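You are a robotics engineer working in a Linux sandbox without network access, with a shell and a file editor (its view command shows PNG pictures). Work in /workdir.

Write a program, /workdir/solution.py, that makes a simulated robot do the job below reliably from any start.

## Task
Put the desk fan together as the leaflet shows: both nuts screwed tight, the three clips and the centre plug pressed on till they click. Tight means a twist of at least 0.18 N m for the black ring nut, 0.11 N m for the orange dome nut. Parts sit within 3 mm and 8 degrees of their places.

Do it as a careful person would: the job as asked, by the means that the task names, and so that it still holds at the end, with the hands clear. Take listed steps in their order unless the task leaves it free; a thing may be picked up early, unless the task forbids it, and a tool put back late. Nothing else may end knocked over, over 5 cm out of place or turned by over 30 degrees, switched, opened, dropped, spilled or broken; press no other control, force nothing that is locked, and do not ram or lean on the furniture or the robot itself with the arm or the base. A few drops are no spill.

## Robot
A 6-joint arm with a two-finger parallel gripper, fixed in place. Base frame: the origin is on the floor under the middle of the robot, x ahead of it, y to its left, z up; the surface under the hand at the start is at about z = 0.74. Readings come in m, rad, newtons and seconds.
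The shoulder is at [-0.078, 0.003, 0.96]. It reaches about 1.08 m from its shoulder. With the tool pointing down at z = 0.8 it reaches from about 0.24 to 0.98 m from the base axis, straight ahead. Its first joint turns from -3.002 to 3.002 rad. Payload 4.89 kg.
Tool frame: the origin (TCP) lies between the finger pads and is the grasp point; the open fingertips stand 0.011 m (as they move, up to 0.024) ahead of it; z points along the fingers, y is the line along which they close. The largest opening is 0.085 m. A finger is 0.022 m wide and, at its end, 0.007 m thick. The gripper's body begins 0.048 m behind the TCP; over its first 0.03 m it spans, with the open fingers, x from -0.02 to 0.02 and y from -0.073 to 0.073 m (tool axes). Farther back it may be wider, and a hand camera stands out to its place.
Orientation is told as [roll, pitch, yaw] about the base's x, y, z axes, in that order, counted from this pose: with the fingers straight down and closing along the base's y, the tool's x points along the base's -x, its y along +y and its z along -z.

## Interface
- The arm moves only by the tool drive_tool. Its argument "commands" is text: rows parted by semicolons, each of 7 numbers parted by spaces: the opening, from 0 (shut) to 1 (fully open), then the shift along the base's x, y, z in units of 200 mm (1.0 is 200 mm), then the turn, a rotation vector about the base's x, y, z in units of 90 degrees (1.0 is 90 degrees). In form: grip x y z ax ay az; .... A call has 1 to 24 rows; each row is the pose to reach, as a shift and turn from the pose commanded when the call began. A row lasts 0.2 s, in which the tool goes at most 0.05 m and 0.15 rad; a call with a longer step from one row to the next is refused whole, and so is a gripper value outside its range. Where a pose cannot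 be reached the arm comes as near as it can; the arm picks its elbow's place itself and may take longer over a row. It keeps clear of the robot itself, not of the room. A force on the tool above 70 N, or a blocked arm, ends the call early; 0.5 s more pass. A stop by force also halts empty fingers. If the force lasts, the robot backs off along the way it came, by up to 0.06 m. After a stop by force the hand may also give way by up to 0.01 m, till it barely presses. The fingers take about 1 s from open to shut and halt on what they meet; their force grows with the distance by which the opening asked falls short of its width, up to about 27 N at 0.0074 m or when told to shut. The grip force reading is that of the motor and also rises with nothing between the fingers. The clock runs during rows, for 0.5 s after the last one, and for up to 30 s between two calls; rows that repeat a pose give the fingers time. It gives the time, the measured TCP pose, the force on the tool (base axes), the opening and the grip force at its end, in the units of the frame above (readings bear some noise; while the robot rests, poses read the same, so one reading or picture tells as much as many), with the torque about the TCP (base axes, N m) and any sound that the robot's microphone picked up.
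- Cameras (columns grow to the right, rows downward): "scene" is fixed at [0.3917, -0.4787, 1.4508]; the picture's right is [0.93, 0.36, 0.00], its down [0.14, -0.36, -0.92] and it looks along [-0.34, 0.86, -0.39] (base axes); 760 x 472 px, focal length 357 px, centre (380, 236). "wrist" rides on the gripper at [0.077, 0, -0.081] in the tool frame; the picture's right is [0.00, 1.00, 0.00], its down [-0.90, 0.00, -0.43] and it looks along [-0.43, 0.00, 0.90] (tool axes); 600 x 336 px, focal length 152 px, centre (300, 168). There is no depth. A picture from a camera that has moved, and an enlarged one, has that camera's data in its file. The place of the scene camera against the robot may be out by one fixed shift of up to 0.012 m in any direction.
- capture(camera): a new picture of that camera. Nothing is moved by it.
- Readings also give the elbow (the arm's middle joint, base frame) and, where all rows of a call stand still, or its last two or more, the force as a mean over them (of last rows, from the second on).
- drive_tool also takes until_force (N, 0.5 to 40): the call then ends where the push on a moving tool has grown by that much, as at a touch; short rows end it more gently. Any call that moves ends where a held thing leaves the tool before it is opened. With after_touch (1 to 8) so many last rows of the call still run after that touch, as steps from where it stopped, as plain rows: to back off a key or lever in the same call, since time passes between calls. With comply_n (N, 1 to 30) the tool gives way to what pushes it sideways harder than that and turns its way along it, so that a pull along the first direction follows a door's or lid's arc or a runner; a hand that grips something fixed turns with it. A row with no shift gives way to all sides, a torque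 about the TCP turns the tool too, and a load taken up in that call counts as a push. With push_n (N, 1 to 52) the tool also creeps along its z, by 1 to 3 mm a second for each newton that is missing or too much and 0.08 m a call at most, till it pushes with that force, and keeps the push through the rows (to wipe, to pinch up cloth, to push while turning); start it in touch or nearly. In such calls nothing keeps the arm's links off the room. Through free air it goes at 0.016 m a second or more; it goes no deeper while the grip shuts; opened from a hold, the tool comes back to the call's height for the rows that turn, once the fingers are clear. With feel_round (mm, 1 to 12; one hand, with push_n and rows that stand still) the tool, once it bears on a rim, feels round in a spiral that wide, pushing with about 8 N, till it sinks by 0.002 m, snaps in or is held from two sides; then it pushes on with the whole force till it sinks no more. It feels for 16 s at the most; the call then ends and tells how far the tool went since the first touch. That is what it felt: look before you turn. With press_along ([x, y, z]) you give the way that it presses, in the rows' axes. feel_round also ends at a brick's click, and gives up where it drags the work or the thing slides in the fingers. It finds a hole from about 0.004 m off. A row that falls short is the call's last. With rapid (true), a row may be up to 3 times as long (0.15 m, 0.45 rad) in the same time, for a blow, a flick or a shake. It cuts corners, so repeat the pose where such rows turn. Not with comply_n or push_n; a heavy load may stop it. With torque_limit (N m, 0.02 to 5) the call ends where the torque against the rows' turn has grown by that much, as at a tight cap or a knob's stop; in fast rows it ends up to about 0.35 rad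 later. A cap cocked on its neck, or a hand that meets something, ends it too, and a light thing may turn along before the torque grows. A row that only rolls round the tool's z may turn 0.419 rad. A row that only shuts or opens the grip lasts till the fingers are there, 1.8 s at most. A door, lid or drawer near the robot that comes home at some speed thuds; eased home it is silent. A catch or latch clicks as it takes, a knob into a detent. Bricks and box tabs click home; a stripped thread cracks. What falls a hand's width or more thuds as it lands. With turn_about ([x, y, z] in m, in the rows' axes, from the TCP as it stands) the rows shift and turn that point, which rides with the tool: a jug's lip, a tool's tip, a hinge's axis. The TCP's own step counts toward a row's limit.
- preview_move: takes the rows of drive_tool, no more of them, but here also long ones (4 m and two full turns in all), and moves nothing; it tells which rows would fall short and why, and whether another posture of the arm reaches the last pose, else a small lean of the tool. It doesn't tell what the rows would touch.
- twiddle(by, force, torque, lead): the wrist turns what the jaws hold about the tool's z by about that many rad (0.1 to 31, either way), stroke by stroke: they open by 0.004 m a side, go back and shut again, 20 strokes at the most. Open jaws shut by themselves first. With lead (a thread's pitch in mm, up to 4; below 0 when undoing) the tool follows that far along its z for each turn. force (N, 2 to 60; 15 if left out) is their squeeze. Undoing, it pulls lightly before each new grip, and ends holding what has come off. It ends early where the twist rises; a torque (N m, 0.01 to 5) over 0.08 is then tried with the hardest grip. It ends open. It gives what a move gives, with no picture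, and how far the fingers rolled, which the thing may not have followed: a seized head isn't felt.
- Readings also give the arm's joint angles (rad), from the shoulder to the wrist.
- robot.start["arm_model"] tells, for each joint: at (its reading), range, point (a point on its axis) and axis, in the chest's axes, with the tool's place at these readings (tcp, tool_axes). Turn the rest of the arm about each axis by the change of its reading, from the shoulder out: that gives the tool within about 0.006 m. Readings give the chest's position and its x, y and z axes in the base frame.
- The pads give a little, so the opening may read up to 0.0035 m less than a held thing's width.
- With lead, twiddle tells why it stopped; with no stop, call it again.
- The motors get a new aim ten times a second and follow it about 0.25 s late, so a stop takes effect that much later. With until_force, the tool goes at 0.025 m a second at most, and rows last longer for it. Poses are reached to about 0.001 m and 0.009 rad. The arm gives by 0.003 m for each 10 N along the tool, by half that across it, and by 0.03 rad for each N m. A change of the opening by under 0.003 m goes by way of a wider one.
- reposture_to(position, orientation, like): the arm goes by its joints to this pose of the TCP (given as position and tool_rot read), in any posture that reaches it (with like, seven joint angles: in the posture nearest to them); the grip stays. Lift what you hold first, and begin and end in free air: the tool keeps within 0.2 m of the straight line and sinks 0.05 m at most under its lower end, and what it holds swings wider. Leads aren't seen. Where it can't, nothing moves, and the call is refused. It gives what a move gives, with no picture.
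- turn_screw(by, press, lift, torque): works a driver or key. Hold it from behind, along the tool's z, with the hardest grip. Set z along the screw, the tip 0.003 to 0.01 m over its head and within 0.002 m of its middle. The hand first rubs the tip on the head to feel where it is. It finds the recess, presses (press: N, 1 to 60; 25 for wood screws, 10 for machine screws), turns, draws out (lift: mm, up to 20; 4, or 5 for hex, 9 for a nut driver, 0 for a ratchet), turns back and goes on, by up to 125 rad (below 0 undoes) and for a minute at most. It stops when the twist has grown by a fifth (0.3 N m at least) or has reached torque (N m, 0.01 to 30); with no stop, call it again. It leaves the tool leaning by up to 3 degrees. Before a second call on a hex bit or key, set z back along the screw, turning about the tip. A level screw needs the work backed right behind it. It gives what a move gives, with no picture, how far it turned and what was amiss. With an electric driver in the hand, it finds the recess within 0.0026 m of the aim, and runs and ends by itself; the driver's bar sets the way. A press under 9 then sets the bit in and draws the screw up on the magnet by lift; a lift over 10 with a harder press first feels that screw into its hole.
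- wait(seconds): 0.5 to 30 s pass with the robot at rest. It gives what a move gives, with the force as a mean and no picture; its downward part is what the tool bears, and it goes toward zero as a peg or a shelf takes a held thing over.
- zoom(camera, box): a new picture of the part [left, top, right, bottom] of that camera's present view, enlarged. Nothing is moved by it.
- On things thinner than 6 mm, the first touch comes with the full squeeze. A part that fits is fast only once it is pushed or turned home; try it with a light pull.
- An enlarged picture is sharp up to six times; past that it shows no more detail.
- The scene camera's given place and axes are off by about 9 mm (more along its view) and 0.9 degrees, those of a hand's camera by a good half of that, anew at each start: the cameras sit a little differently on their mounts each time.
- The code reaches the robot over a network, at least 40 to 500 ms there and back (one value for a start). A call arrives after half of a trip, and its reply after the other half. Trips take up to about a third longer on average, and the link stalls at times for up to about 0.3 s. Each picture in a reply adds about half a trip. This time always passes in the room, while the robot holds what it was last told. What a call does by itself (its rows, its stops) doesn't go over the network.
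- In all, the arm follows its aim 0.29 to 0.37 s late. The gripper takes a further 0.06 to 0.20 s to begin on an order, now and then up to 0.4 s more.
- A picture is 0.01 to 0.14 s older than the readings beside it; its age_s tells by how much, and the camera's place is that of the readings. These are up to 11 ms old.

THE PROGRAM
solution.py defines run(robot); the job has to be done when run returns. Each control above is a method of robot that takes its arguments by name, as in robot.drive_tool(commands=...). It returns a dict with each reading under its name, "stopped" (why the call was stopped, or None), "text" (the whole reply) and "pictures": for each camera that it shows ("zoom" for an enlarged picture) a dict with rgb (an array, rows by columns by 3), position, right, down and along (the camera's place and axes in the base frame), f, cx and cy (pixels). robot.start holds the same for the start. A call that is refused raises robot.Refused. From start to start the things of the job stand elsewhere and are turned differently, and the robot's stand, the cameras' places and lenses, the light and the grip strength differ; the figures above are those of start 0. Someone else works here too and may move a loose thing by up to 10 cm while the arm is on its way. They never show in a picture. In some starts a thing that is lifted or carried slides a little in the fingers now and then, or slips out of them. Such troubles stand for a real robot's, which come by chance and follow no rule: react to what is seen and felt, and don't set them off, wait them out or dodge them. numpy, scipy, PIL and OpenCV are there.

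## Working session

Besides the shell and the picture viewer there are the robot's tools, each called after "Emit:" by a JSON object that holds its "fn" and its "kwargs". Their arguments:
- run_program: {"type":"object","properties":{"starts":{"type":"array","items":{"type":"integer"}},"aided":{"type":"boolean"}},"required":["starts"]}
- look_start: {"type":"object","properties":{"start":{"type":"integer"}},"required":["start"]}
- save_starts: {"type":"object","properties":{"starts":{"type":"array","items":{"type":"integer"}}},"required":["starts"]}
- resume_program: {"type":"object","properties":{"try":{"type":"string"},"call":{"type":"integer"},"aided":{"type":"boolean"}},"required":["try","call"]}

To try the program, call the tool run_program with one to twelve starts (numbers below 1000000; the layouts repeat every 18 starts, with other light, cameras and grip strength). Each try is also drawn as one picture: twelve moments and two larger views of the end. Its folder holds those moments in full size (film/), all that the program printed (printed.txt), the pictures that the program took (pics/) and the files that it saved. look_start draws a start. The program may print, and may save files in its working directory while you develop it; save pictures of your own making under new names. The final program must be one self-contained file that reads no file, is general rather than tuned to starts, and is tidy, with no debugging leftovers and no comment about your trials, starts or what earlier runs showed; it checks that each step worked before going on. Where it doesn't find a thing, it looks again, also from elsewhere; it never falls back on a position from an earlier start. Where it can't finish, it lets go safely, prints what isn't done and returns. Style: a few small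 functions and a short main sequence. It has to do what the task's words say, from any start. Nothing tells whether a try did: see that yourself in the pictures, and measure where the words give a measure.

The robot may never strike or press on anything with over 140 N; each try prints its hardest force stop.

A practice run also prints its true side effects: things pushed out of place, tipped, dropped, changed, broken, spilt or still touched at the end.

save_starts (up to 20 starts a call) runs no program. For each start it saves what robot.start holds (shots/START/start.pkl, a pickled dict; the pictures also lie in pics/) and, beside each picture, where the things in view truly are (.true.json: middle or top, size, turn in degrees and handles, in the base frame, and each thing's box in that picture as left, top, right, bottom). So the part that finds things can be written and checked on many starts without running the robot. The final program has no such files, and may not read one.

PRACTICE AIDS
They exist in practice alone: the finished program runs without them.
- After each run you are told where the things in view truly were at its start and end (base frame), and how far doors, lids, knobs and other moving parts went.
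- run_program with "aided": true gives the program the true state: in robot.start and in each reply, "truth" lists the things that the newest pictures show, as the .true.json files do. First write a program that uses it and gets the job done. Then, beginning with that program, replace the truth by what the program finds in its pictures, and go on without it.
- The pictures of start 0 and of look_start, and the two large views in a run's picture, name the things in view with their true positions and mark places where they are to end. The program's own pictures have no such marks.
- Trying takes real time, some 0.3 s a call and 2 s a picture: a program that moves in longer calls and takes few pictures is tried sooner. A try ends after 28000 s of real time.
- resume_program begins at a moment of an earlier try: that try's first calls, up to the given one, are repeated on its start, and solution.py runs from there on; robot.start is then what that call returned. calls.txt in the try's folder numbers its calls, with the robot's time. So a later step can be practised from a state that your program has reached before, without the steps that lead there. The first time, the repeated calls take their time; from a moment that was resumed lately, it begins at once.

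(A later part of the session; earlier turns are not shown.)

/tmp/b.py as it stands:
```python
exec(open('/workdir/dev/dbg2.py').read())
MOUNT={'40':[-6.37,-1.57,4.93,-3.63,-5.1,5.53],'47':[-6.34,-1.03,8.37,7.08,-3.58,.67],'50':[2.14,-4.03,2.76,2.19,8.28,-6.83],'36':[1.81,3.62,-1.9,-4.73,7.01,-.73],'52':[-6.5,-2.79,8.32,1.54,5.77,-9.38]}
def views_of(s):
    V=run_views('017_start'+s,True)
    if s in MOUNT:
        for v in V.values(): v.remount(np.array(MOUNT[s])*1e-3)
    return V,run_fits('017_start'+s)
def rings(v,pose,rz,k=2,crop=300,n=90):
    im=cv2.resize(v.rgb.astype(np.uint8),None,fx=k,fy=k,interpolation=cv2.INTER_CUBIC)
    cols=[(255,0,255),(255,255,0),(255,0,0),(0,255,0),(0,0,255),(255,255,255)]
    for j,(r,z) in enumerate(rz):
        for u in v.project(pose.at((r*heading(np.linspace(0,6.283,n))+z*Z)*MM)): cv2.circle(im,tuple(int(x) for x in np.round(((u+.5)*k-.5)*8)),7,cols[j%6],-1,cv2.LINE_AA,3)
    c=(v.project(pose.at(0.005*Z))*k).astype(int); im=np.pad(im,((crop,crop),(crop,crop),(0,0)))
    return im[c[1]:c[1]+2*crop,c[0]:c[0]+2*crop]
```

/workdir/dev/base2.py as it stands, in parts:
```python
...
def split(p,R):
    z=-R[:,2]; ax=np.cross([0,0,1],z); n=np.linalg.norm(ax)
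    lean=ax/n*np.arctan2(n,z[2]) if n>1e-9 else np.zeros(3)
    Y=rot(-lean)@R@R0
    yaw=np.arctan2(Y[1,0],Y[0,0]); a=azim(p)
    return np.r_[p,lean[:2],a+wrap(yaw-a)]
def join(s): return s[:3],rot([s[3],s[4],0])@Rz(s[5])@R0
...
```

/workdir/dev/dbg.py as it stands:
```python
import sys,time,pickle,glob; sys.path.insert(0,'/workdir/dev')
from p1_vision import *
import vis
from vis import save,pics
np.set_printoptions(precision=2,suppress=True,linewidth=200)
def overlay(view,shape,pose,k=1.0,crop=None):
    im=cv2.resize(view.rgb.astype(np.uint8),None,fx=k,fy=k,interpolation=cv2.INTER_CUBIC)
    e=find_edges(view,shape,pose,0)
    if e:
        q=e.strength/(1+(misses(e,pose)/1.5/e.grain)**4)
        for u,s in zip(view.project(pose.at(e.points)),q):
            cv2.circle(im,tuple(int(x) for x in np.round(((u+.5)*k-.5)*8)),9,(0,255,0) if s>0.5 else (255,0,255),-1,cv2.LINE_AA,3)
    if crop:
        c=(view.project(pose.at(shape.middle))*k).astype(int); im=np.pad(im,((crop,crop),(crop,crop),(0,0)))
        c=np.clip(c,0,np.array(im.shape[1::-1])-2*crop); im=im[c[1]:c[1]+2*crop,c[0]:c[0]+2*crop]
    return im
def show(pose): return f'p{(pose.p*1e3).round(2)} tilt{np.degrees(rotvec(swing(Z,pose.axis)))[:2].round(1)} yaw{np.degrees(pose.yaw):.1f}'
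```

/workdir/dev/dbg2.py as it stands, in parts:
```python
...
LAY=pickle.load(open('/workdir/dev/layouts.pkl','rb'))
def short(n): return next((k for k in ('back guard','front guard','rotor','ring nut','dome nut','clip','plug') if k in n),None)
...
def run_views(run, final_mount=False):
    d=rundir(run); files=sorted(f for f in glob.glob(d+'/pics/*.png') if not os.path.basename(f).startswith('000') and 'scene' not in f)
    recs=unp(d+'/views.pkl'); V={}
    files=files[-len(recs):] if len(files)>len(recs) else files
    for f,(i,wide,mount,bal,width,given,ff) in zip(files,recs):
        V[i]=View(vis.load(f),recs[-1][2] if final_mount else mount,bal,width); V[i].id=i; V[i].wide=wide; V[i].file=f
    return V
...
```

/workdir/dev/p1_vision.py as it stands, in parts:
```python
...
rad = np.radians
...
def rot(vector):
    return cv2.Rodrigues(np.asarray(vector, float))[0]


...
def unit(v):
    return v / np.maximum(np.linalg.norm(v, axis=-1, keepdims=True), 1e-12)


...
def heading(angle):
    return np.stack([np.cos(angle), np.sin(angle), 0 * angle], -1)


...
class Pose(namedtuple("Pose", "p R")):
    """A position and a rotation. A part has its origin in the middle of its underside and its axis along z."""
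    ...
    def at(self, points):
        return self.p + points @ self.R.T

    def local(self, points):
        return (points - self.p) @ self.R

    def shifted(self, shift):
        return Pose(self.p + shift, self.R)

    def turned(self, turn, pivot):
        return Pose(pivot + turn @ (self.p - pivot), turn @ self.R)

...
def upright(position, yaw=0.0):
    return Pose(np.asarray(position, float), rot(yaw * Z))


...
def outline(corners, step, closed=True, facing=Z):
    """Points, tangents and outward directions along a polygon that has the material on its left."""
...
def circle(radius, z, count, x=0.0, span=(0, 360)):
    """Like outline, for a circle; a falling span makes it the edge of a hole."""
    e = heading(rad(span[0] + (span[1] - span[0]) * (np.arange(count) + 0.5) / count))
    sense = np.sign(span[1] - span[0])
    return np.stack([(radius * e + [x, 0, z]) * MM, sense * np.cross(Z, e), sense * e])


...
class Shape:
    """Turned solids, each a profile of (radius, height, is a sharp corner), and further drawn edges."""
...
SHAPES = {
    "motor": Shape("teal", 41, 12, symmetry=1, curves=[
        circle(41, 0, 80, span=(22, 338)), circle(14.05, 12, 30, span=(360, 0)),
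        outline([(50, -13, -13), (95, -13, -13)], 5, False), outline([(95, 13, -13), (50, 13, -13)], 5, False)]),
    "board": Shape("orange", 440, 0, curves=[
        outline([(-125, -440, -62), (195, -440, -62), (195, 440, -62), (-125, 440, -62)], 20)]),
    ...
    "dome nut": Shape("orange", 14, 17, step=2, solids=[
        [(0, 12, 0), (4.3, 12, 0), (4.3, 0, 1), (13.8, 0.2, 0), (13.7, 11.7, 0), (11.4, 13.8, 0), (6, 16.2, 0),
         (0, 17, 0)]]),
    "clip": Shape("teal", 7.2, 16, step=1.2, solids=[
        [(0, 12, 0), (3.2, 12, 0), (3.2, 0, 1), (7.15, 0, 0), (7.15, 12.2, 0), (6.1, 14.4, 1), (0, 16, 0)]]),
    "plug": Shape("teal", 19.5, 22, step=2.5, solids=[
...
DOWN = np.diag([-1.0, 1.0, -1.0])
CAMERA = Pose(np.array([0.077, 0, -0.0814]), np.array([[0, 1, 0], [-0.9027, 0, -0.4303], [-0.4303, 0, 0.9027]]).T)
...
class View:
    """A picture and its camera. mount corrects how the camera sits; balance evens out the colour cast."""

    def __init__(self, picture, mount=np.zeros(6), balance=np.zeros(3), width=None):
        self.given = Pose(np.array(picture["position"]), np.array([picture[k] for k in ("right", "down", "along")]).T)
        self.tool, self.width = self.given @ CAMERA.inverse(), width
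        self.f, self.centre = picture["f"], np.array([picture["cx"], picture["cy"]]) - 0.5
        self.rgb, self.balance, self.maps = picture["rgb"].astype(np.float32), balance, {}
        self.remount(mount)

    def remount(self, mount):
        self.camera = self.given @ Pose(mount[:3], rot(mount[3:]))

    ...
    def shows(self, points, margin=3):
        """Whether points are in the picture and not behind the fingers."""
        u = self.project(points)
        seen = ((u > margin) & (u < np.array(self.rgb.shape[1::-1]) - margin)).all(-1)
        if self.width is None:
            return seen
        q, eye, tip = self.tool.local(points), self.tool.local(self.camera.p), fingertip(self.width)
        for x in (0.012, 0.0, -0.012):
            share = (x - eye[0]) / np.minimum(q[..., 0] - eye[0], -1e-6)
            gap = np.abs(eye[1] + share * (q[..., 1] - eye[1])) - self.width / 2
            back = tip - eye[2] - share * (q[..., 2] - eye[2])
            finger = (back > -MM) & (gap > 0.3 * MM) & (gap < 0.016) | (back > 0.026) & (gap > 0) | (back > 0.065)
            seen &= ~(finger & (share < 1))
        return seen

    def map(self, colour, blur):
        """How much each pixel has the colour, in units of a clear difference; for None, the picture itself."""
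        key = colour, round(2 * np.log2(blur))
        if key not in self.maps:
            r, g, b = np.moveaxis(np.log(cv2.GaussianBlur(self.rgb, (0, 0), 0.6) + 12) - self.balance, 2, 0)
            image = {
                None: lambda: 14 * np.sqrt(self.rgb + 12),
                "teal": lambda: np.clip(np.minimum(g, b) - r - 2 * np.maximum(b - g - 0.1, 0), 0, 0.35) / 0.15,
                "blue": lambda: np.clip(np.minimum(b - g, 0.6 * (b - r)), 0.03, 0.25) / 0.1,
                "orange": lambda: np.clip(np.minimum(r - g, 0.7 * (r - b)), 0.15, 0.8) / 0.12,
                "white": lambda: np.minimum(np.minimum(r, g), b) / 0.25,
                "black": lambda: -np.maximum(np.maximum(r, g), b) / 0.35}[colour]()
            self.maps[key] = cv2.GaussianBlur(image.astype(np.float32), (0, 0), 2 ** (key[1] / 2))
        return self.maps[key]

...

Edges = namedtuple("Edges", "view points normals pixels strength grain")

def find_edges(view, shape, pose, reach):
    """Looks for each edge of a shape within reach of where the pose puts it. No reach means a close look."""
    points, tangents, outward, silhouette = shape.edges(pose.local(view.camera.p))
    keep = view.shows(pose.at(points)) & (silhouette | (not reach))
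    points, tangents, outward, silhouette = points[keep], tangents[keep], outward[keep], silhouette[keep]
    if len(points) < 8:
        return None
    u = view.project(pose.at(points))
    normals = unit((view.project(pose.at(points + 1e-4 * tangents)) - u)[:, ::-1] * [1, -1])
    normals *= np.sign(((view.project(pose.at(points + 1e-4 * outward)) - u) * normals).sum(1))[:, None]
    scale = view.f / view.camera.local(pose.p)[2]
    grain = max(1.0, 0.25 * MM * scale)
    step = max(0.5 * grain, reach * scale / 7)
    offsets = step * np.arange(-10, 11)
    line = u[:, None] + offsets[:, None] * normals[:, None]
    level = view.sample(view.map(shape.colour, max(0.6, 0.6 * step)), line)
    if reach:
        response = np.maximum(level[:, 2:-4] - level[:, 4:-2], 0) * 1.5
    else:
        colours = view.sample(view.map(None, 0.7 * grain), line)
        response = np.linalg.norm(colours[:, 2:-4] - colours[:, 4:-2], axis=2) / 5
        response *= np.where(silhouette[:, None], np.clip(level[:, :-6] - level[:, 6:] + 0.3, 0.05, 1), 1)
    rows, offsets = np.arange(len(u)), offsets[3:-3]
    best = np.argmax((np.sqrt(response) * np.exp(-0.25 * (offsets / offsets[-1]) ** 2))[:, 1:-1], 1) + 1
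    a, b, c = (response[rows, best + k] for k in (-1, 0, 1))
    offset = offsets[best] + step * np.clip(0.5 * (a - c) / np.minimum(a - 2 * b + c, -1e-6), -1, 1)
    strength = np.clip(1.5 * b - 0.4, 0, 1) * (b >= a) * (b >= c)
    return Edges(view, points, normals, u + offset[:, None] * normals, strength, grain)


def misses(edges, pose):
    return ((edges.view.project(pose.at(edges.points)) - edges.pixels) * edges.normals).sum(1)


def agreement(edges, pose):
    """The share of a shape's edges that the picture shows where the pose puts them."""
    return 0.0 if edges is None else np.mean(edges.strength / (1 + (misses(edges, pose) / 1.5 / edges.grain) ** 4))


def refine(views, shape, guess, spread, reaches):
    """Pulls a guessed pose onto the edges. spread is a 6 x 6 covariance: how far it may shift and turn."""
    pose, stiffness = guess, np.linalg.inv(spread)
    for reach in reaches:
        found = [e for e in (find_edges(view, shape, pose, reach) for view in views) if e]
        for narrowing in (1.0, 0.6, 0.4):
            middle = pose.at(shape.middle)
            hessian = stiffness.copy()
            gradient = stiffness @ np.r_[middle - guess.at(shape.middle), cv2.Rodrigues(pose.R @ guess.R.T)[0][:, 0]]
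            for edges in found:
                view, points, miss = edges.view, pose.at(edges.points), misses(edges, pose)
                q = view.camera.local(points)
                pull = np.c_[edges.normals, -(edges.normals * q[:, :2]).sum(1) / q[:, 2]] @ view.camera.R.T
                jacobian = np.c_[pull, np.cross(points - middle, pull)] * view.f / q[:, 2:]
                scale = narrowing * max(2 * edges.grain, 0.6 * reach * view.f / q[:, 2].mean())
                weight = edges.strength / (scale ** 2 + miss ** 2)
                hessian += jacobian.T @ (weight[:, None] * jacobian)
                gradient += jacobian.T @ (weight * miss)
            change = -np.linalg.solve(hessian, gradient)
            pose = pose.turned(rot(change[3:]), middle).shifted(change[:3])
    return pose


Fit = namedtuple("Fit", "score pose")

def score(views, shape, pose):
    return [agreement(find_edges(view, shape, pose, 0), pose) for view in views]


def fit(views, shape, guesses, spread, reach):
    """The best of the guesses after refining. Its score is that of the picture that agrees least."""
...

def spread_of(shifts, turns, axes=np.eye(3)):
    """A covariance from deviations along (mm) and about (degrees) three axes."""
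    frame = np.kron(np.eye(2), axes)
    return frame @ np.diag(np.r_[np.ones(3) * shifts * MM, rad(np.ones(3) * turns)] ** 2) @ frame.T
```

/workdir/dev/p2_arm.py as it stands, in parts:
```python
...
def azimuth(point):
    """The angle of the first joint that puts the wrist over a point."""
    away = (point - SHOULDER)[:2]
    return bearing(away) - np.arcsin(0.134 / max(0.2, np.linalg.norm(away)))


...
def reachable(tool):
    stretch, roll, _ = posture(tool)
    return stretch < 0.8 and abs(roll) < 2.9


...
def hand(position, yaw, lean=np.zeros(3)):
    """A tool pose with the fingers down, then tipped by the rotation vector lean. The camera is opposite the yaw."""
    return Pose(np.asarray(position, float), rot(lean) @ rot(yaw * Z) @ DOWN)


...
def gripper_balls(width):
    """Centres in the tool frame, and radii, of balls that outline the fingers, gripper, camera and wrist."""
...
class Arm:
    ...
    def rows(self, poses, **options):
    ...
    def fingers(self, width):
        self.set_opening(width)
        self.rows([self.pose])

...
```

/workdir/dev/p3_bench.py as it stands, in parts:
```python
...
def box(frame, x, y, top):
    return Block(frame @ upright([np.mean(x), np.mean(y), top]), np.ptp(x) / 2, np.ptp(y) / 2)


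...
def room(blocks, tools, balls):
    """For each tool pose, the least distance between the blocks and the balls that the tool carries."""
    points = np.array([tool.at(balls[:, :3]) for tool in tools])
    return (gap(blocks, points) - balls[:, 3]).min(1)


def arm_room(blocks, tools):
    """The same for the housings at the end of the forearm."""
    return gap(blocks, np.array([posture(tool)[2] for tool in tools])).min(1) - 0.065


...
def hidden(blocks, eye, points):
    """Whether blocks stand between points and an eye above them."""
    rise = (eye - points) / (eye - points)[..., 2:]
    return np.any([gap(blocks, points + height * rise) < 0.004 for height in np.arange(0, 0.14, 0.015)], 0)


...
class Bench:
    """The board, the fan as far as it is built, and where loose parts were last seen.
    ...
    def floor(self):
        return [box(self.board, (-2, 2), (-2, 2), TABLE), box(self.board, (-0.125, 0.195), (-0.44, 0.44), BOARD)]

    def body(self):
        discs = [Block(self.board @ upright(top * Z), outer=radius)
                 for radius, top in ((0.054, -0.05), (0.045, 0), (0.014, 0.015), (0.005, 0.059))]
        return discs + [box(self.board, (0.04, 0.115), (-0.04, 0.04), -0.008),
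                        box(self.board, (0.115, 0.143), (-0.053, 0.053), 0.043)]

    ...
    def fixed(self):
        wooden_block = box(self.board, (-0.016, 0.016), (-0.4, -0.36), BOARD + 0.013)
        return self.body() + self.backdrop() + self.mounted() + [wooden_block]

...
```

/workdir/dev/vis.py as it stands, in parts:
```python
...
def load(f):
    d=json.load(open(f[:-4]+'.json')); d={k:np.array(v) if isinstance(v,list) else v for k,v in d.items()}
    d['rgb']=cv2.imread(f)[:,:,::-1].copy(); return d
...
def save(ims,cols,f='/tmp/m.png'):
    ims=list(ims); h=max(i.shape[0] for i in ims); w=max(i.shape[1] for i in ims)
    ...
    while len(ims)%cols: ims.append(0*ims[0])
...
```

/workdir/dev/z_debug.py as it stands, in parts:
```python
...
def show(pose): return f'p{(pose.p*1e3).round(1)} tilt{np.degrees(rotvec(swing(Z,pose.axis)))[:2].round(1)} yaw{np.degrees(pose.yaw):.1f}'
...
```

View /tmp/m.png

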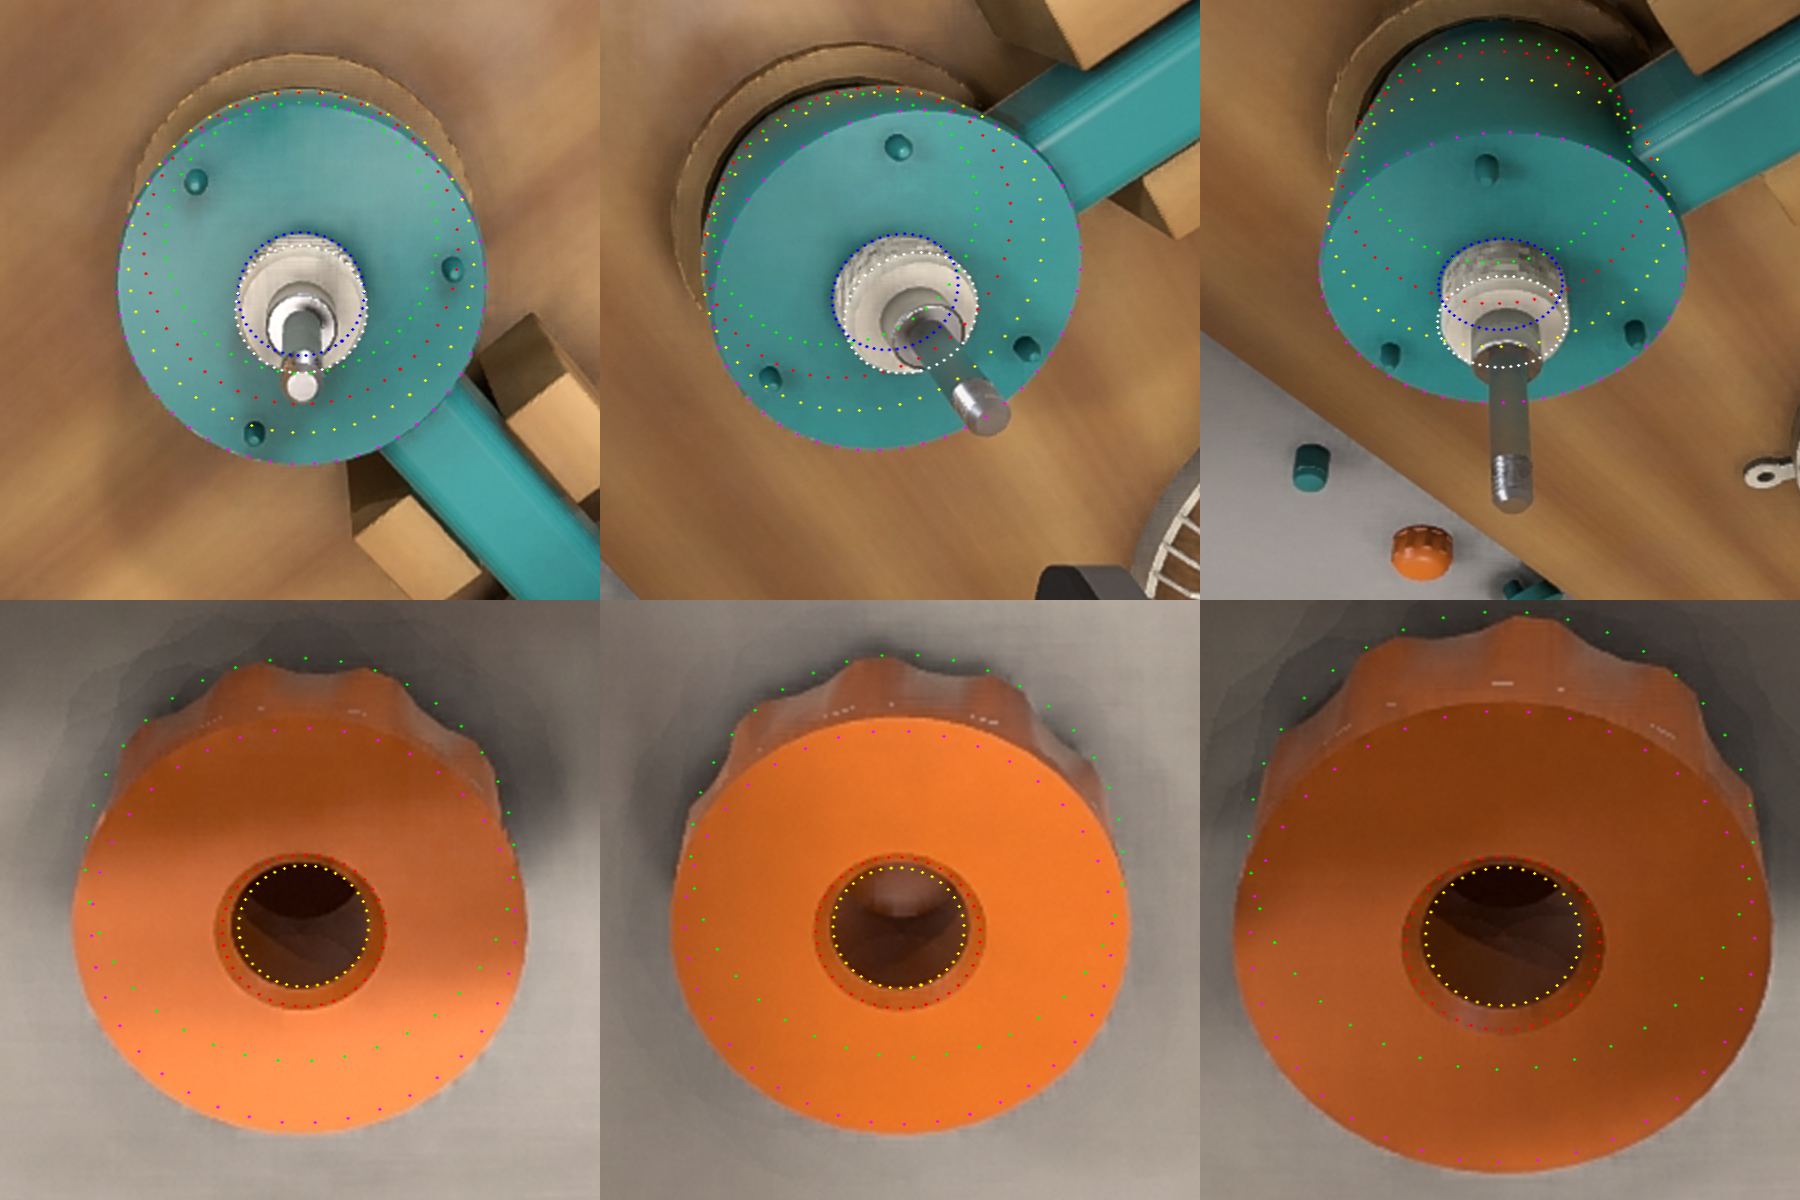

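```bash
cd /workdir; python3 - <<'EOF'
p='dev/p1_vision.py'; s=open(p).read()
s=s.replace('''    "motor": Shape("teal", 41, 12, symmetry=1, curves=[
        circle(41, 0, 80, span=(22, 338)), circle(14.05, 12, 30, span=(360, 0)),
        outline([(50, -13, -13), (95, -13, -13)], 5, False), outline([(95, 13, -13), (50, 13, -13)], 5, False)]),
''','''    "motor": Shape("teal", 41, 0, symmetry=1, step=3, solids=[[(0, -30, 0), (41, -30, 0), (41, 0, 0), (0, 0, 0)]], curves=[
        outline([(50, -13, -13), (95, -13, -13)], 3, False), outline([(95, 13, -13), (50, 13, -13)], 3, False)]),
    "boss": Shape("white", 14, 24, step=1.2, solids=[
        [(0, 0, 0), (13.9, 0, 0), (13.9, 12.2, 0), (12.8, 14.4, 0), (0, 14.4, 0)]]),
''')
s=s.replace("[(0, 12, 0), (4.3, 12, 0), (4.3, 0, 1), (13.8, 0.2, 0), (13.7, 11.7, 0)","[(0, 12, 0), (4.3, 12, 0), (4.3, 0.8, 1), (5.1, 0, 0), (13.85, 0, 1), (13.7, 11.7, 0)")
open(p,'w').write(s)
EOF
cat > /tmp/a.py <<'EOF'
exec(open('/tmp/b.py').read())
def cal(views,motor,names):
    for v in views: v.remount(np.zeros(6))
    poses = [fit([view], SHAPES['motor'], [motor], spread_of(8, (1, 1, 3)), 0.008).pose for view in views]
    change = np.zeros(12); scale = np.r_[[0.01] * 3, [0.02] * 3, [0.02] * 3, 0.003, 0.003, 0.1]
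    def errors(change):
        for view in views: view.remount(change[:6])
        pose = motor.turned(rot(change[9:]), motor.p).shifted(change[6:9])
        return np.concatenate([misses(e, pose) * e.strength for e in edges] + [change / scale])
    for _ in range(4):
        edges = [e for e in (find_edges(view, SHAPES[n], pose, 0) for view, pose in zip(views, poses) for n in names) if e]
        change = least_squares(errors, change, loss="cauchy", f_scale=.5, x_scale=scale).x
        errors(change); poses = [motor.turned(rot(change[9:]), motor.p).shifted(change[6:9])] * len(views)
    return change[:6],poses[0]
for s in MOUNT:
    V,F=views_of(s); mf=[f for f in F if f[0]=='motor']; mv=[V[f[1][0]] for f in mf[-6:]]
    for names in (['motor'],['boss'],['motor','boss']):
        m,p=cal(mv,mf[-7][6],names); print(s,names,m*1e3-MOUNT[s],show(p),np.array([score(mv,SHAPES[n],p) for n in names]).mean(1))
save([overlay(v,SHAPES[n],p,1.5*(1+(n=='boss')),200) for n in names for v in mv[:4]],4)
EOF
python3 /tmp/a.py
```

```text
40 ['motor'] [-0.63  0.27 -0.4   0.56  2.4   1.36] p[399.75 584.57 814.17] tilt[ 2.7 -0.9] yaw89.9 [0.71]
40 ['boss'] [-0.93  0.35 -1.15 -0.76  3.91 -1.54] p[400.01 585.42 814.82] tilt[0.1 0.1] yaw92.8 [0.75]
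40 ['motor', 'boss'] [-1.25  1.15 -1.43  2.51  5.39 -1.05] p[399.95 585.47 814.99] tilt[0.3 0.1] yaw90.4 [0.67 0.76]
47 ['motor'] [-1.17  1.44 -1.2   3.28  5.73 -2.74] p[299.58 534.27 814.75] tilt[ 0.8 -1.1] yaw90.4 [0.69]
47 ['boss'] [ 0.06 -0.55 -0.91 -4.08 -0.45 -1.17] p[300.32 534.39 814.03] tilt[ 0.4 -0.4] yaw88.8 [0.78]
47 ['motor', 'boss'] [-0.48  0.25 -1.25 -1.01  2.21 -1.69] p[300.16 534.41 814.33] tilt[0.3 0. ] yaw90.5 [0.68 0.75]
50 ['motor'] [-2.93  1.27 -2.41  0.78 14.07 -9.87] p[ 584.66 -198.91  816.8 ] tilt[-1.3 -2.3] yaw0.6 [0.64]
50 ['boss'] [-1.02  0.02 -1.26 -2.18  4.81 -1.47] p[ 585.15 -199.77  815.01] tilt[-1.3 -0.5] yaw-1.2 [0.73]
50 ['motor', 'boss'] [-1.86  1.02 -1.52  2.13  8.7  -3.8 ] p[ 585.13 -199.54  815.04] tilt[-0.4 -0.3] yaw0.3 [0.6  0.72]
36 ['motor'] [ 1.08 -0.95  0.66 -2.21 -5.14  4.72] p[249.88 583.55 812.29] tilt[ 3.  -1.3] yaw89.6 [0.72]
36 ['boss'] [ 0.24 -0.69  0.28 -2.68 -1.34  2.26] p[250.02 584.42 813.47] tilt[ 0.2 -0. ] yaw90.3 [0.76]
36 ['motor', 'boss'] [ 0.28 -0.23 -0.21 -0.9  -1.8   2.4 ] p[250.06 584.38 813.48] tilt[ 0.2 -0.1] yaw88.8 [0.66 0.75]
52 ['motor'] [ 0.2   0.88  0.3   3.84 -0.67  2.22] p[350.1  584.75 813.74] tilt[ 1.  -0.9] yaw89.9 [0.72]
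52 ['boss'] [ 0.86 -1.67  0.88 -4.87 -4.81  4.36] p[350.66 584.8  812.96] tilt[ 0.1 -0.2] yaw87.6 [0.74]
52 ['motor', 'boss'] [ 0.22 -0.55 -0.14 -1.76 -1.55  2.86] p[350.54 584.96 813.74] tilt[ 0.2 -0.1] yaw90.1 [0.69 0.72]
```

```bash
cd /workdir; cat > /tmp/a.py <<'EOF'
exec(open('/workdir/dev/dbg2.py').read())
def mk(m,turn,off,lean):
    f=azimuth(m.p); return Pose(m.p,rot(f*Z)@rot(np.r_[lean,0])@rot(turn*Z)@DOWN)@upright(-np.array(off))
def J(tool,m):
    def h(x):
        cam=tool@CAMERA@Pose(x[:3],rot(x[3:6])); q=cam.local(m.p+x[6:9]); q2=cam.local(m.p+x[6:9]+rot(x[9]*Z)@[.04,0,0]);
        return unit(q),np.linalg.norm(q),unit(q2)
    a,d,_=h(np.zeros(10)); e1=unit(np.cross(a,X+.3*Y)); e2=np.cross(a,e1); rows=[]
    for k in range(9):
        x=np.zeros(10); x[k]=1e-6; b,d2,_=h(x); rows.append([(b-a)@e1/1e-6/(.12e-3/d+.0002),(b-a)@e2/1e-6/(.12e-3/d+.0002),(d2-d)/1e-6/(.008*d)])
    return np.array(rows).T
bs=[Bench(upright([x,y,.814],rad(a))) for x,y,a in ((.25,.585,90),(.45,.535,90),(.585,-.2,0),(.4,.585,90))]
m=bs[0].fan
def ok(c):
    for b in bs:
        t=mk(b.fan,*c)
        if not reachable(t) or room(b.fixed()+[box(b.board,(-2,2),(-2,2),0)],[t],gripper_balls(.085))[0]<.02 or arm_room(b.fixed()+b.floor(),[t])[0]<.04: return False
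        cam=t@CAMERA
        if unit(cam.p-b.fan.p)[2]<.62 or hidden(b.body()[4:],cam.p,b.fan.p-.03*b.fan.R[:,0]): return False
        P=b.fan.at(.045*heading(np.arange(0,6.3,.5))); q=cam.local(P); u=q[:,:2]/q[:,2:]*152
        if np.abs(u[:,0]).max()>280 or u[:,1].min()<-160 or u[:,1].max()>35: return False
    return True
C=[(t,o,l) for t in (-2.3,-1.5,0,1.5,2.3) for o in ((0,0,.1),(0,0,.3),(.1,0,.06),(.15,0,.06),(.25,0,.2),(.05,.13,.1),(.05,-.13,.1),(.05,.2,.22),(.05,-.2,.22)) for l in ((0,0),(.6,0),(-.6,0),(0,-.6),(0,.4))]
C=[c for c in C if ok(c)]; print(len(C)); Js=[J(mk(m,*c),m) for c in C]
T=np.vstack([J(mk(m,0,o,(0,0)),m)[:2,:6]*(.12e-3+.0002*.15) for o in ((0,0,.03),(0,0,.09),(.05,.05,.1))])
def cost(JJ):
    S=np.linalg.inv(np.diag([1e4]*9)+sum(j.T@j for j in JJ)); return np.sqrt(np.trace(T@S[:6,:6]@T.T)/6)*1e3,np.sqrt(np.diag(S))*1e3
old=[hand(m.p,azimuth(m.p)+t)@Pose(0*Z,rot(l))@upright(-np.array(o)) for t,o,l in ((0,(0,0,.19),0*Z),(-1.5,(0,.06,.13),0*Z),(-1.5,(0,0,.11),-.35*Y),(0,(.05,0,.11),.35*X),(1.5,(0,0,.11),.3*Y),(1.5,(0,-.06,.13),0*Z))]
print('old',cost([J(t,m) for t in old]))
for n in (6,7,8):
    sel=list(np.random.RandomState(1).choice(len(C),n))
    for it in range(4):
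        for k in range(n): sel[k]=int(np.argmin([cost([Js[i] for i in sel[:k]+sel[k+1:]]+[j])[0]+1e3*(i0 in sel[:k]+sel[k+1:]) for i0,j in enumerate(Js)]))
    print(cost([Js[i] for i in sel]),sorted(C[i] for i in sel))
EOF
python3 /tmp/a.py
```

```text
98
old (np.float64(0.3038874832195765), array([0.68, 0.67, 0.83, 2.45, 3.31, 2.89, 0.18, 0.13, 0.81]))
(np.float64(0.09769323310481204), array([0.21, 0.26, 0.22, 1.33, 0.88, 0.89, 0.08, 0.08, 0.21])) [(-1.5, (0, 0, 0.3), (-0.6, 0)), (-1.5, (0.1, 0, 0.06), (0.6, 0)), (0, (0.05, -0.13, 0.1), (0.6, 0)), (1.5, (0, 0, 0.1), (-0.6, 0)), (1.5, (0, 0, 0.1), (0, 0)), (2.3, (0.05, 0.13, 0.1), (0.6, 0))]
(np.float64(0.09013690886097098), array([0.21, 0.23, 0.23, 1.12, 0.95, 0.91, 0.08, 0.08, 0.2 ])) [(-2.3, (0.05, 0.13, 0.1), (0.6, 0)), (-1.5, (0, 0, 0.1), (0.6, 0)), (-1.5, (0.1, 0, 0.06), (0.6, 0)), (0, (0, 0, 0.3), (-0.6, 0)), (1.5, (0, 0, 0.1), (0, -0.6)), (1.5, (0, 0, 0.1), (0, 0)), (2.3, (0.05, -0.13, 0.1), (-0.6, 0))]
(np.float64(0.08323784614452594), array([0.2 , 0.24, 0.18, 1.21, 0.87, 0.72, 0.07, 0.07, 0.15])) [(-2.3, (0.05, 0.13, 0.1), (0.6, 0)), (-1.5, (0.1, 0, 0.06), (0.6, 0)), (0, (0.05, -0.13, 0.1), (0.6, 0)), (0, (0.05, 0.13, 0.1), (-0.6, 0)), (1.5, (0, 0, 0.1), (-0.6, 0)), (1.5, (0, 0, 0.1), (0, -0.6)), (1.5, (0, 0, 0.3), (0.6, 0)), (2.3, (0, 0, 0.1), (0, 0.4))]
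```

```bash
cd /workdir; cat > /tmp/a.py <<'EOF'
exec(open('/tmp/b.py').read())
import re
for k,T in LAY.items():
    T=list(T.values()) if isinstance(T,dict) else T
    b=[t for t in T if 'body' in t['name']][0]; a=np.radians(b['yaw']+90); M=np.array(b['centre'][:2])-0.05*np.array([np.cos(a),np.sin(a)])
    print(k,*[short(t['name'])[:4]+str(int(1e3*np.linalg.norm(np.array(t['centre'][:2])-M))) for t in T if re.search('nut|clip|plug',t['name']) and np.linalg.norm(np.array(t['centre'][:2])-M)<.15],end='; ')
V,F=views_of('50'); sh=SHAPES['clip']; ims=[]
for ids in ([143,144,145],[130,131,132]):
    p=[f for f in F if f[1]==ids][0][6]; p=fit([V[i] for i in ids],sh,[p],spread_of(2,3),.001); print(p.score,show(p.pose))
    ims+=[rings(V[i],p.pose,[(7.15,0),(3.3,0),(7.15,12),(6.1,14.6)],4,250,n=30) for i in ids]
save(ims,3)
EOF
python3 /tmp/a.py 2>&1 | tail -5 || true
```

```text
Traceback (most recent call last):
  File "/tmp/a.py", line 5, in <module>
    b=[t for t in T if 'body' in t['name']][0]; a=np.radians(b['yaw']+90); M=np.array(b['centre'][:2])-0.05*np.array([np.cos(a),np.sin(a)])
                                 ~^^^^^^^^
IndexError: only integers, slices (`:`), ellipsis (`...`), numpy.newaxis (`None`) and integer or boolean arrays are valid indices
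```

```bash
cd /workdir; python3 -c "
import pickle;L=pickle.load(open('dev/layouts.pkl','rb'));print(type(L[0]),str(L[0])[:300])"; sed -i 's/^    T=list(T.values()) if isinstance(T,dict) else T$/    T=[dict(name=n,**dict(zip(("centre","size","yaw","tilt"),[t[k] for k in ("centre","size","yaw","tilt")] if isinstance(t,dict) else t))) for n,t in T.items()] if 0 else T/' /tmp/a.py
```

```text
<class 'dict'> {'M': array([0.25 , 0.585, 0.   ]), 'yaw': np.float64(0.0), 'things': [{'name': 'back guard', 'centre': [0.038, 0.662, 0.779], 'size': [0.189, 0.191, 0.055], 'yaw': 20.0, 'tilt': 0, 'foot_top_z': [0.752, 0.807]}, {'name': 'blue rotor', 'centre': [-0.176, 0.542, 0.765], 'size': [0.132, 0.131, 0.026],
```

```bash
cd /workdir; python3 - <<'EOF'
s=open('/tmp/a.py').read().split('\n')
s[3]="    M=T['M'][:2]; T=T['things']"; s[4]=''
open('/tmp/a.py','w').write('\n'.join(s))
EOF
python3 /tmp/a.py 2>&1 | tail -5
```

```text
0 ring131 clip120; 1 clip111; 2 clip110; 3 clip123; 4; 5 clip98; 6 ring139 dome131; 7 dome111; 8; 9 clip93 clip81; 10 dome124 clip98 clip91; 11 ring112; 12 ring123; 13 clip126; 14; 15 ring131; 16; 17 clip101; 0.6890906885122488 p[655.61  25.4  759.04] tilt[16.4 89.2] yaw-11.4
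0.5212534802703165 p[ 653.25 -345.12  759.11] tilt[81.3 41.1] yaw-10.1
```

View /tmp/m.png

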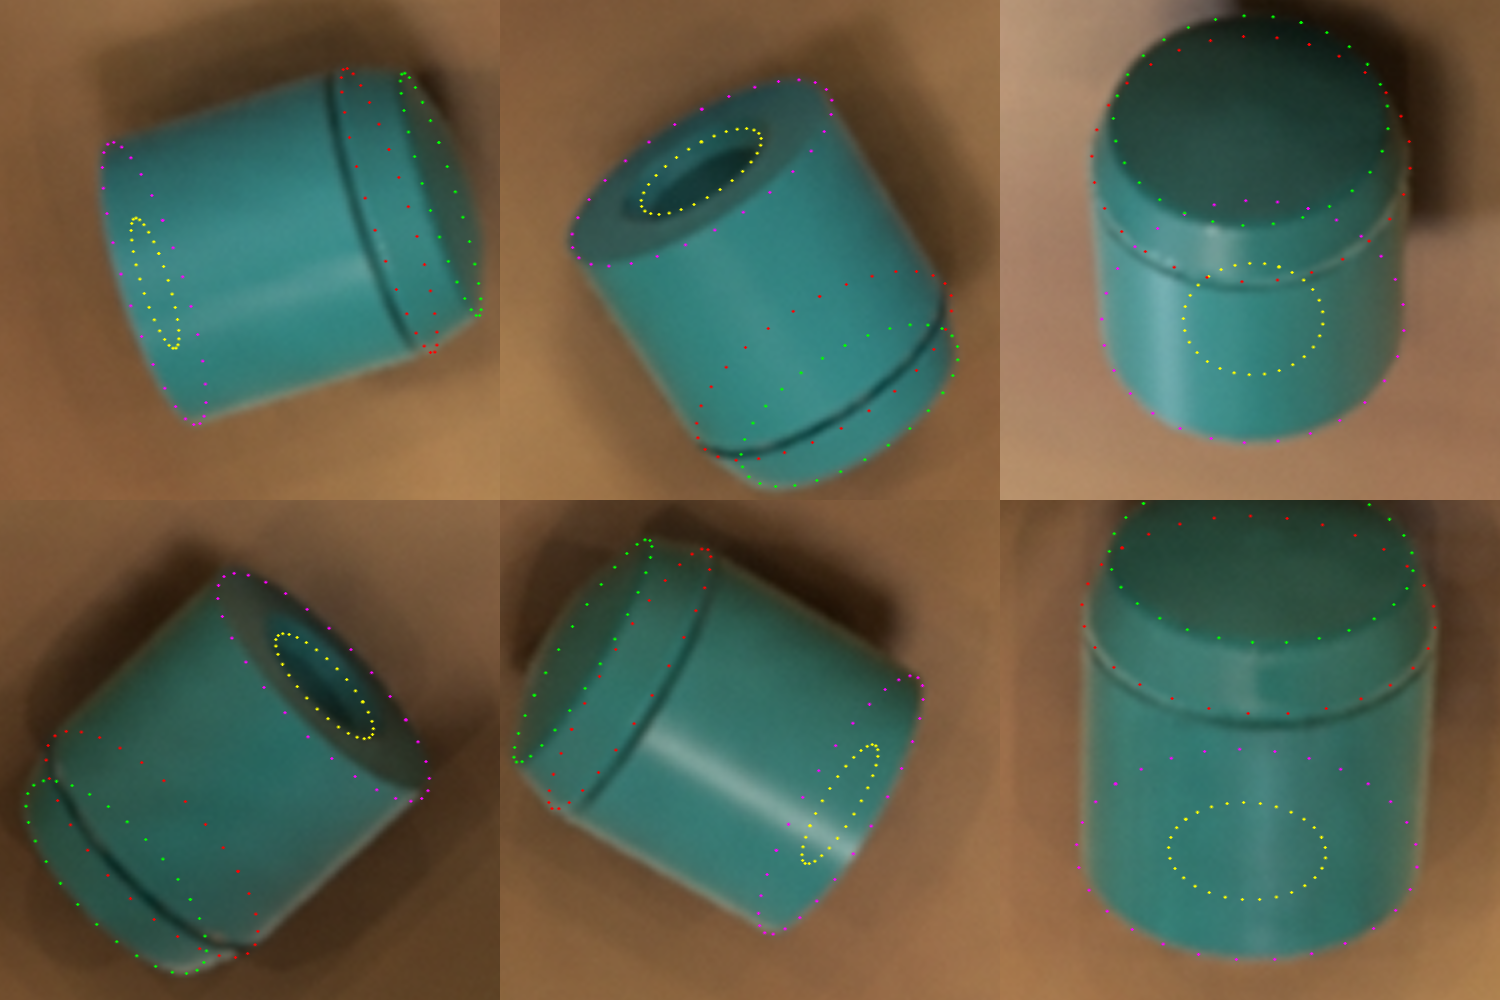

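```bash
cd /workdir; python3 - <<'EOF'
p='dev/p1_vision.py'; s=open(p).read()
s=s.replace("[(0, 12, 0), (3.2, 12, 0), (3.2, 0, 1), (7.15, 0, 0), (7.15, 12.2, 0), (6.1, 14.4, 1), (0, 16, 0)]]),",
"[(0, 10, 0), (2.9, 10, 0), (2.9, 1.2, 1), (4.2, 0, 0), (7.1, 0, 1), (7.1, 11.4, 1), (7.1, 12.1, 0),\n         (6.1, 14.5, 1), (0, 16, 0)]]),")
s=s.replace('''    """A picture and its camera. mount corrects how the camera sits; balance evens out the colour cast."""

    def __init__(self, picture, mount=np.zeros(6), balance=np.zeros(3), width=None):''','''    """A picture and its camera. mount corrects how the camera sits; width is the opening of the fingers."""

    def __init__(self, picture, mount, width):''')
s=s.replace('''self.rgb, self.balance, self.maps = picture["rgb"].astype(np.float32), balance, {}''','''self.rgb, self.maps = picture["rgb"].astype(np.float32), {}''')
s=s.replace(" + 12) - self.balance, 2, 0)"," + 12), 2, 0)")
s=s.replace('''        if self.width is None:
            return seen
''','')
s=s.replace('"view points normals pixels strength grain")','"view points normals pixels strength grain contrast")')
s=s.replace('''    return Edges(view, points, normals, u + offset[:, None] * normals, strength, grain)''',
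'''    contrast = np.clip(2 * (level[:, :5].mean(1) - level[:, -5:].mean(1)), 0, 1)[silhouette].sum() / (silhouette.sum() + 1)
    return Edges(view, points, normals, u + offset[:, None] * normals, strength, grain, contrast)''')
a=s.index('def agreement('); b=s.index('def refine(')
s=s[:a]+'''def agreement(view, shape, pose):
    """For each visible edge point of a shape, how well the picture shows it there, in the shape's colour."""
    edges = find_edges(view, shape, pose, 0)
    if edges is None:
        return np.zeros(1)
    return min(1, edges.contrast / 0.3) * edges.strength / (1 + (misses(edges, pose) / 1.5 / edges.grain) ** 4)


'''+s[b:]
a=s.index('def score('); b=s.index('def spread_of(')
s=s[:a]+'''def score(view, shape, pose):
    """The share of a shape's edges that a picture shows, allowing for a slight error of the camera."""
    return agreement(view, shape, refine([view], shape, pose, spread_of(0.2, 0.1), (0,))).mean()


def fit(views, shape, guesses, spread, reach):
    """The guess that explains the most edges after refining. Its score is that of the picture that agrees least."""
    poses = [refine(views, shape, guess, spread, (reach, reach / 2, reach / 4, 0, 0)) for guess in guesses]
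    best = max(poses, key=lambda pose: sum((agreement(view, shape, pose) - 0.3).sum() for view in views))
    best = refine(views, shape, best, spread, (0, 0))
    return Fit(min(score(view, shape, best) for view in views), best)


'''+s[b:]
open(p,'w').write(s)
p='dev/dbg2.py'; s=open(p).read()
s=s.replace("mount,bal,width); V[i].id","mount,width); V[i].id"); open(p,'w').write(s)
EOF
cat > /tmp/a.py <<'EOF'
exec(open('/tmp/b.py').read())
import collections
S=collections.defaultdict(list)
for s in ['36','40','44','47','50','52']:
    V,F=views_of(s)
    if s in MOUNT: V=run_views('017_start'+s)
    seen=set()
    for n,ids,gs,sp,reach,sc,p in F[::-1]:
        if n in('motor','board') or tuple(ids) in seen: continue
        seen.add(tuple(ids)); vs=[V[i] for i in ids]; sh=SHAPES[n]
        es=[find_edges(v,sh,p,0) for v in vs]
        if all(es): S[n,sc>.44].append((min(score(v,sh,p) for v in vs),min(e.contrast for e in es),sc,f'{s}:{ids}'))
for k in sorted(S):
    A=sorted(S[k]); print(k,len(A),'median',np.median([a[:3] for a in A],0),*[('%.2f c%.2f old%.2f %s'%a) for a in (A[:3] if k[1] else A[::-1][:9])],sep=' | ')
EOF
python3 /tmp/a.py
```

```text
('back guard', np.False_) | 1 | median | [0.18 0.35 0.17] | 0.18 c0.35 old0.17 44:[16, 17, 18]
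('back guard', np.True_) | 48 | median | [0.79 0.89 0.79] | 0.55 c0.70 old0.54 50:[84] | 0.59 c0.69 old0.58 47:[73] | 0.59 c0.69 old0.58 36:[79]
('clip', np.False_) | 14 | median | [0.51 0.55 0.29] | 0.77 c0.93 old0.35 40:[105, 106, 107] | 0.72 c0.84 old0.38 50:[143, 144, 145] | 0.68 c0.89 old0.29 40:[77, 78, 79] | 0.68 c0.85 old0.42 50:[143, 144] | 0.66 c0.81 old0.43 50:[113, 114, 115] | 0.66 c0.54 old0.40 50:[96, 97, 98] | 0.52 c0.65 old0.35 50:[105, 106, 107] | 0.49 c0.57 old0.27 47:[104, 105, 106] | 0.15 c0.17 old0.25 52:[92]
('clip', np.True_) | 120 | median | [0.69 0.81 0.65] | 0.48 c0.60 old0.55 36:[94] | 0.49 c0.65 old0.53 36:[25] | 0.51 c0.77 old0.46 50:[108]
('dome nut', np.False_) | 3 | median | [0.5  0.97 0.26] | 0.55 c0.98 old0.26 50:[65, 66, 67] | 0.50 c0.97 old0.34 50:[53, 54] | 0.00 c0.06 old0.00 50:[57, 58]
('dome nut', np.True_) | 169 | median | [0.68 0.97 0.67] | 0.54 c0.94 old0.59 40:[54] | 0.54 c0.98 old0.61 50:[65, 66] | 0.54 c0.98 old0.55 52:[61, 62]
('front guard', np.True_) | 47 | median | [0.67 0.82 0.66] | 0.54 c0.71 old0.52 50:[120] | 0.59 c0.69 old0.60 40:[103] | 0.59 c0.77 old0.59 50:[103]
('plug', np.False_) | 4 | median | [0.59 0.93 0.35] | 0.70 c0.96 old0.39 40:[122, 123, 124] | 0.65 c0.94 old0.44 40:[118, 119] | 0.53 c0.93 old0.32 40:[118, 119, 120] | 0.23 c0.64 old0.17 40:[114, 115, 116]
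('plug', np.True_) | 20 | median | [0.82 0.95 0.82] | 0.68 c0.94 old0.47 40:[122, 123] | 0.72 c0.93 old0.59 40:[114, 115] | 0.72 c0.94 old0.60 52:[138]
('ring nut', np.False_) | 1 | median | [0.46 0.74 0.37] | 0.46 c0.74 old0.37 50:[25, 26, 27]
('ring nut', np.True_) | 100 | median | [0.59 0.79 0.58] | 0.48 c0.72 old0.51 47:[39] | 0.48 c0.69 old0.49 50:[35] | 0.48 c0.77 old0.52 44:[40]
('rotor', np.False_) | 1 | median | [0.   0.   0.38] | 0.00 c0.00 old0.38 52:[48]
('rotor', np.True_) | 60 | median | [0.72 0.93 0.71] | 0.52 c0.91 old0.54 50:[49] | 0.59 c0.89 old0.64 47:[54] | 0.60 c0.93 old0.57 50:[51]
```

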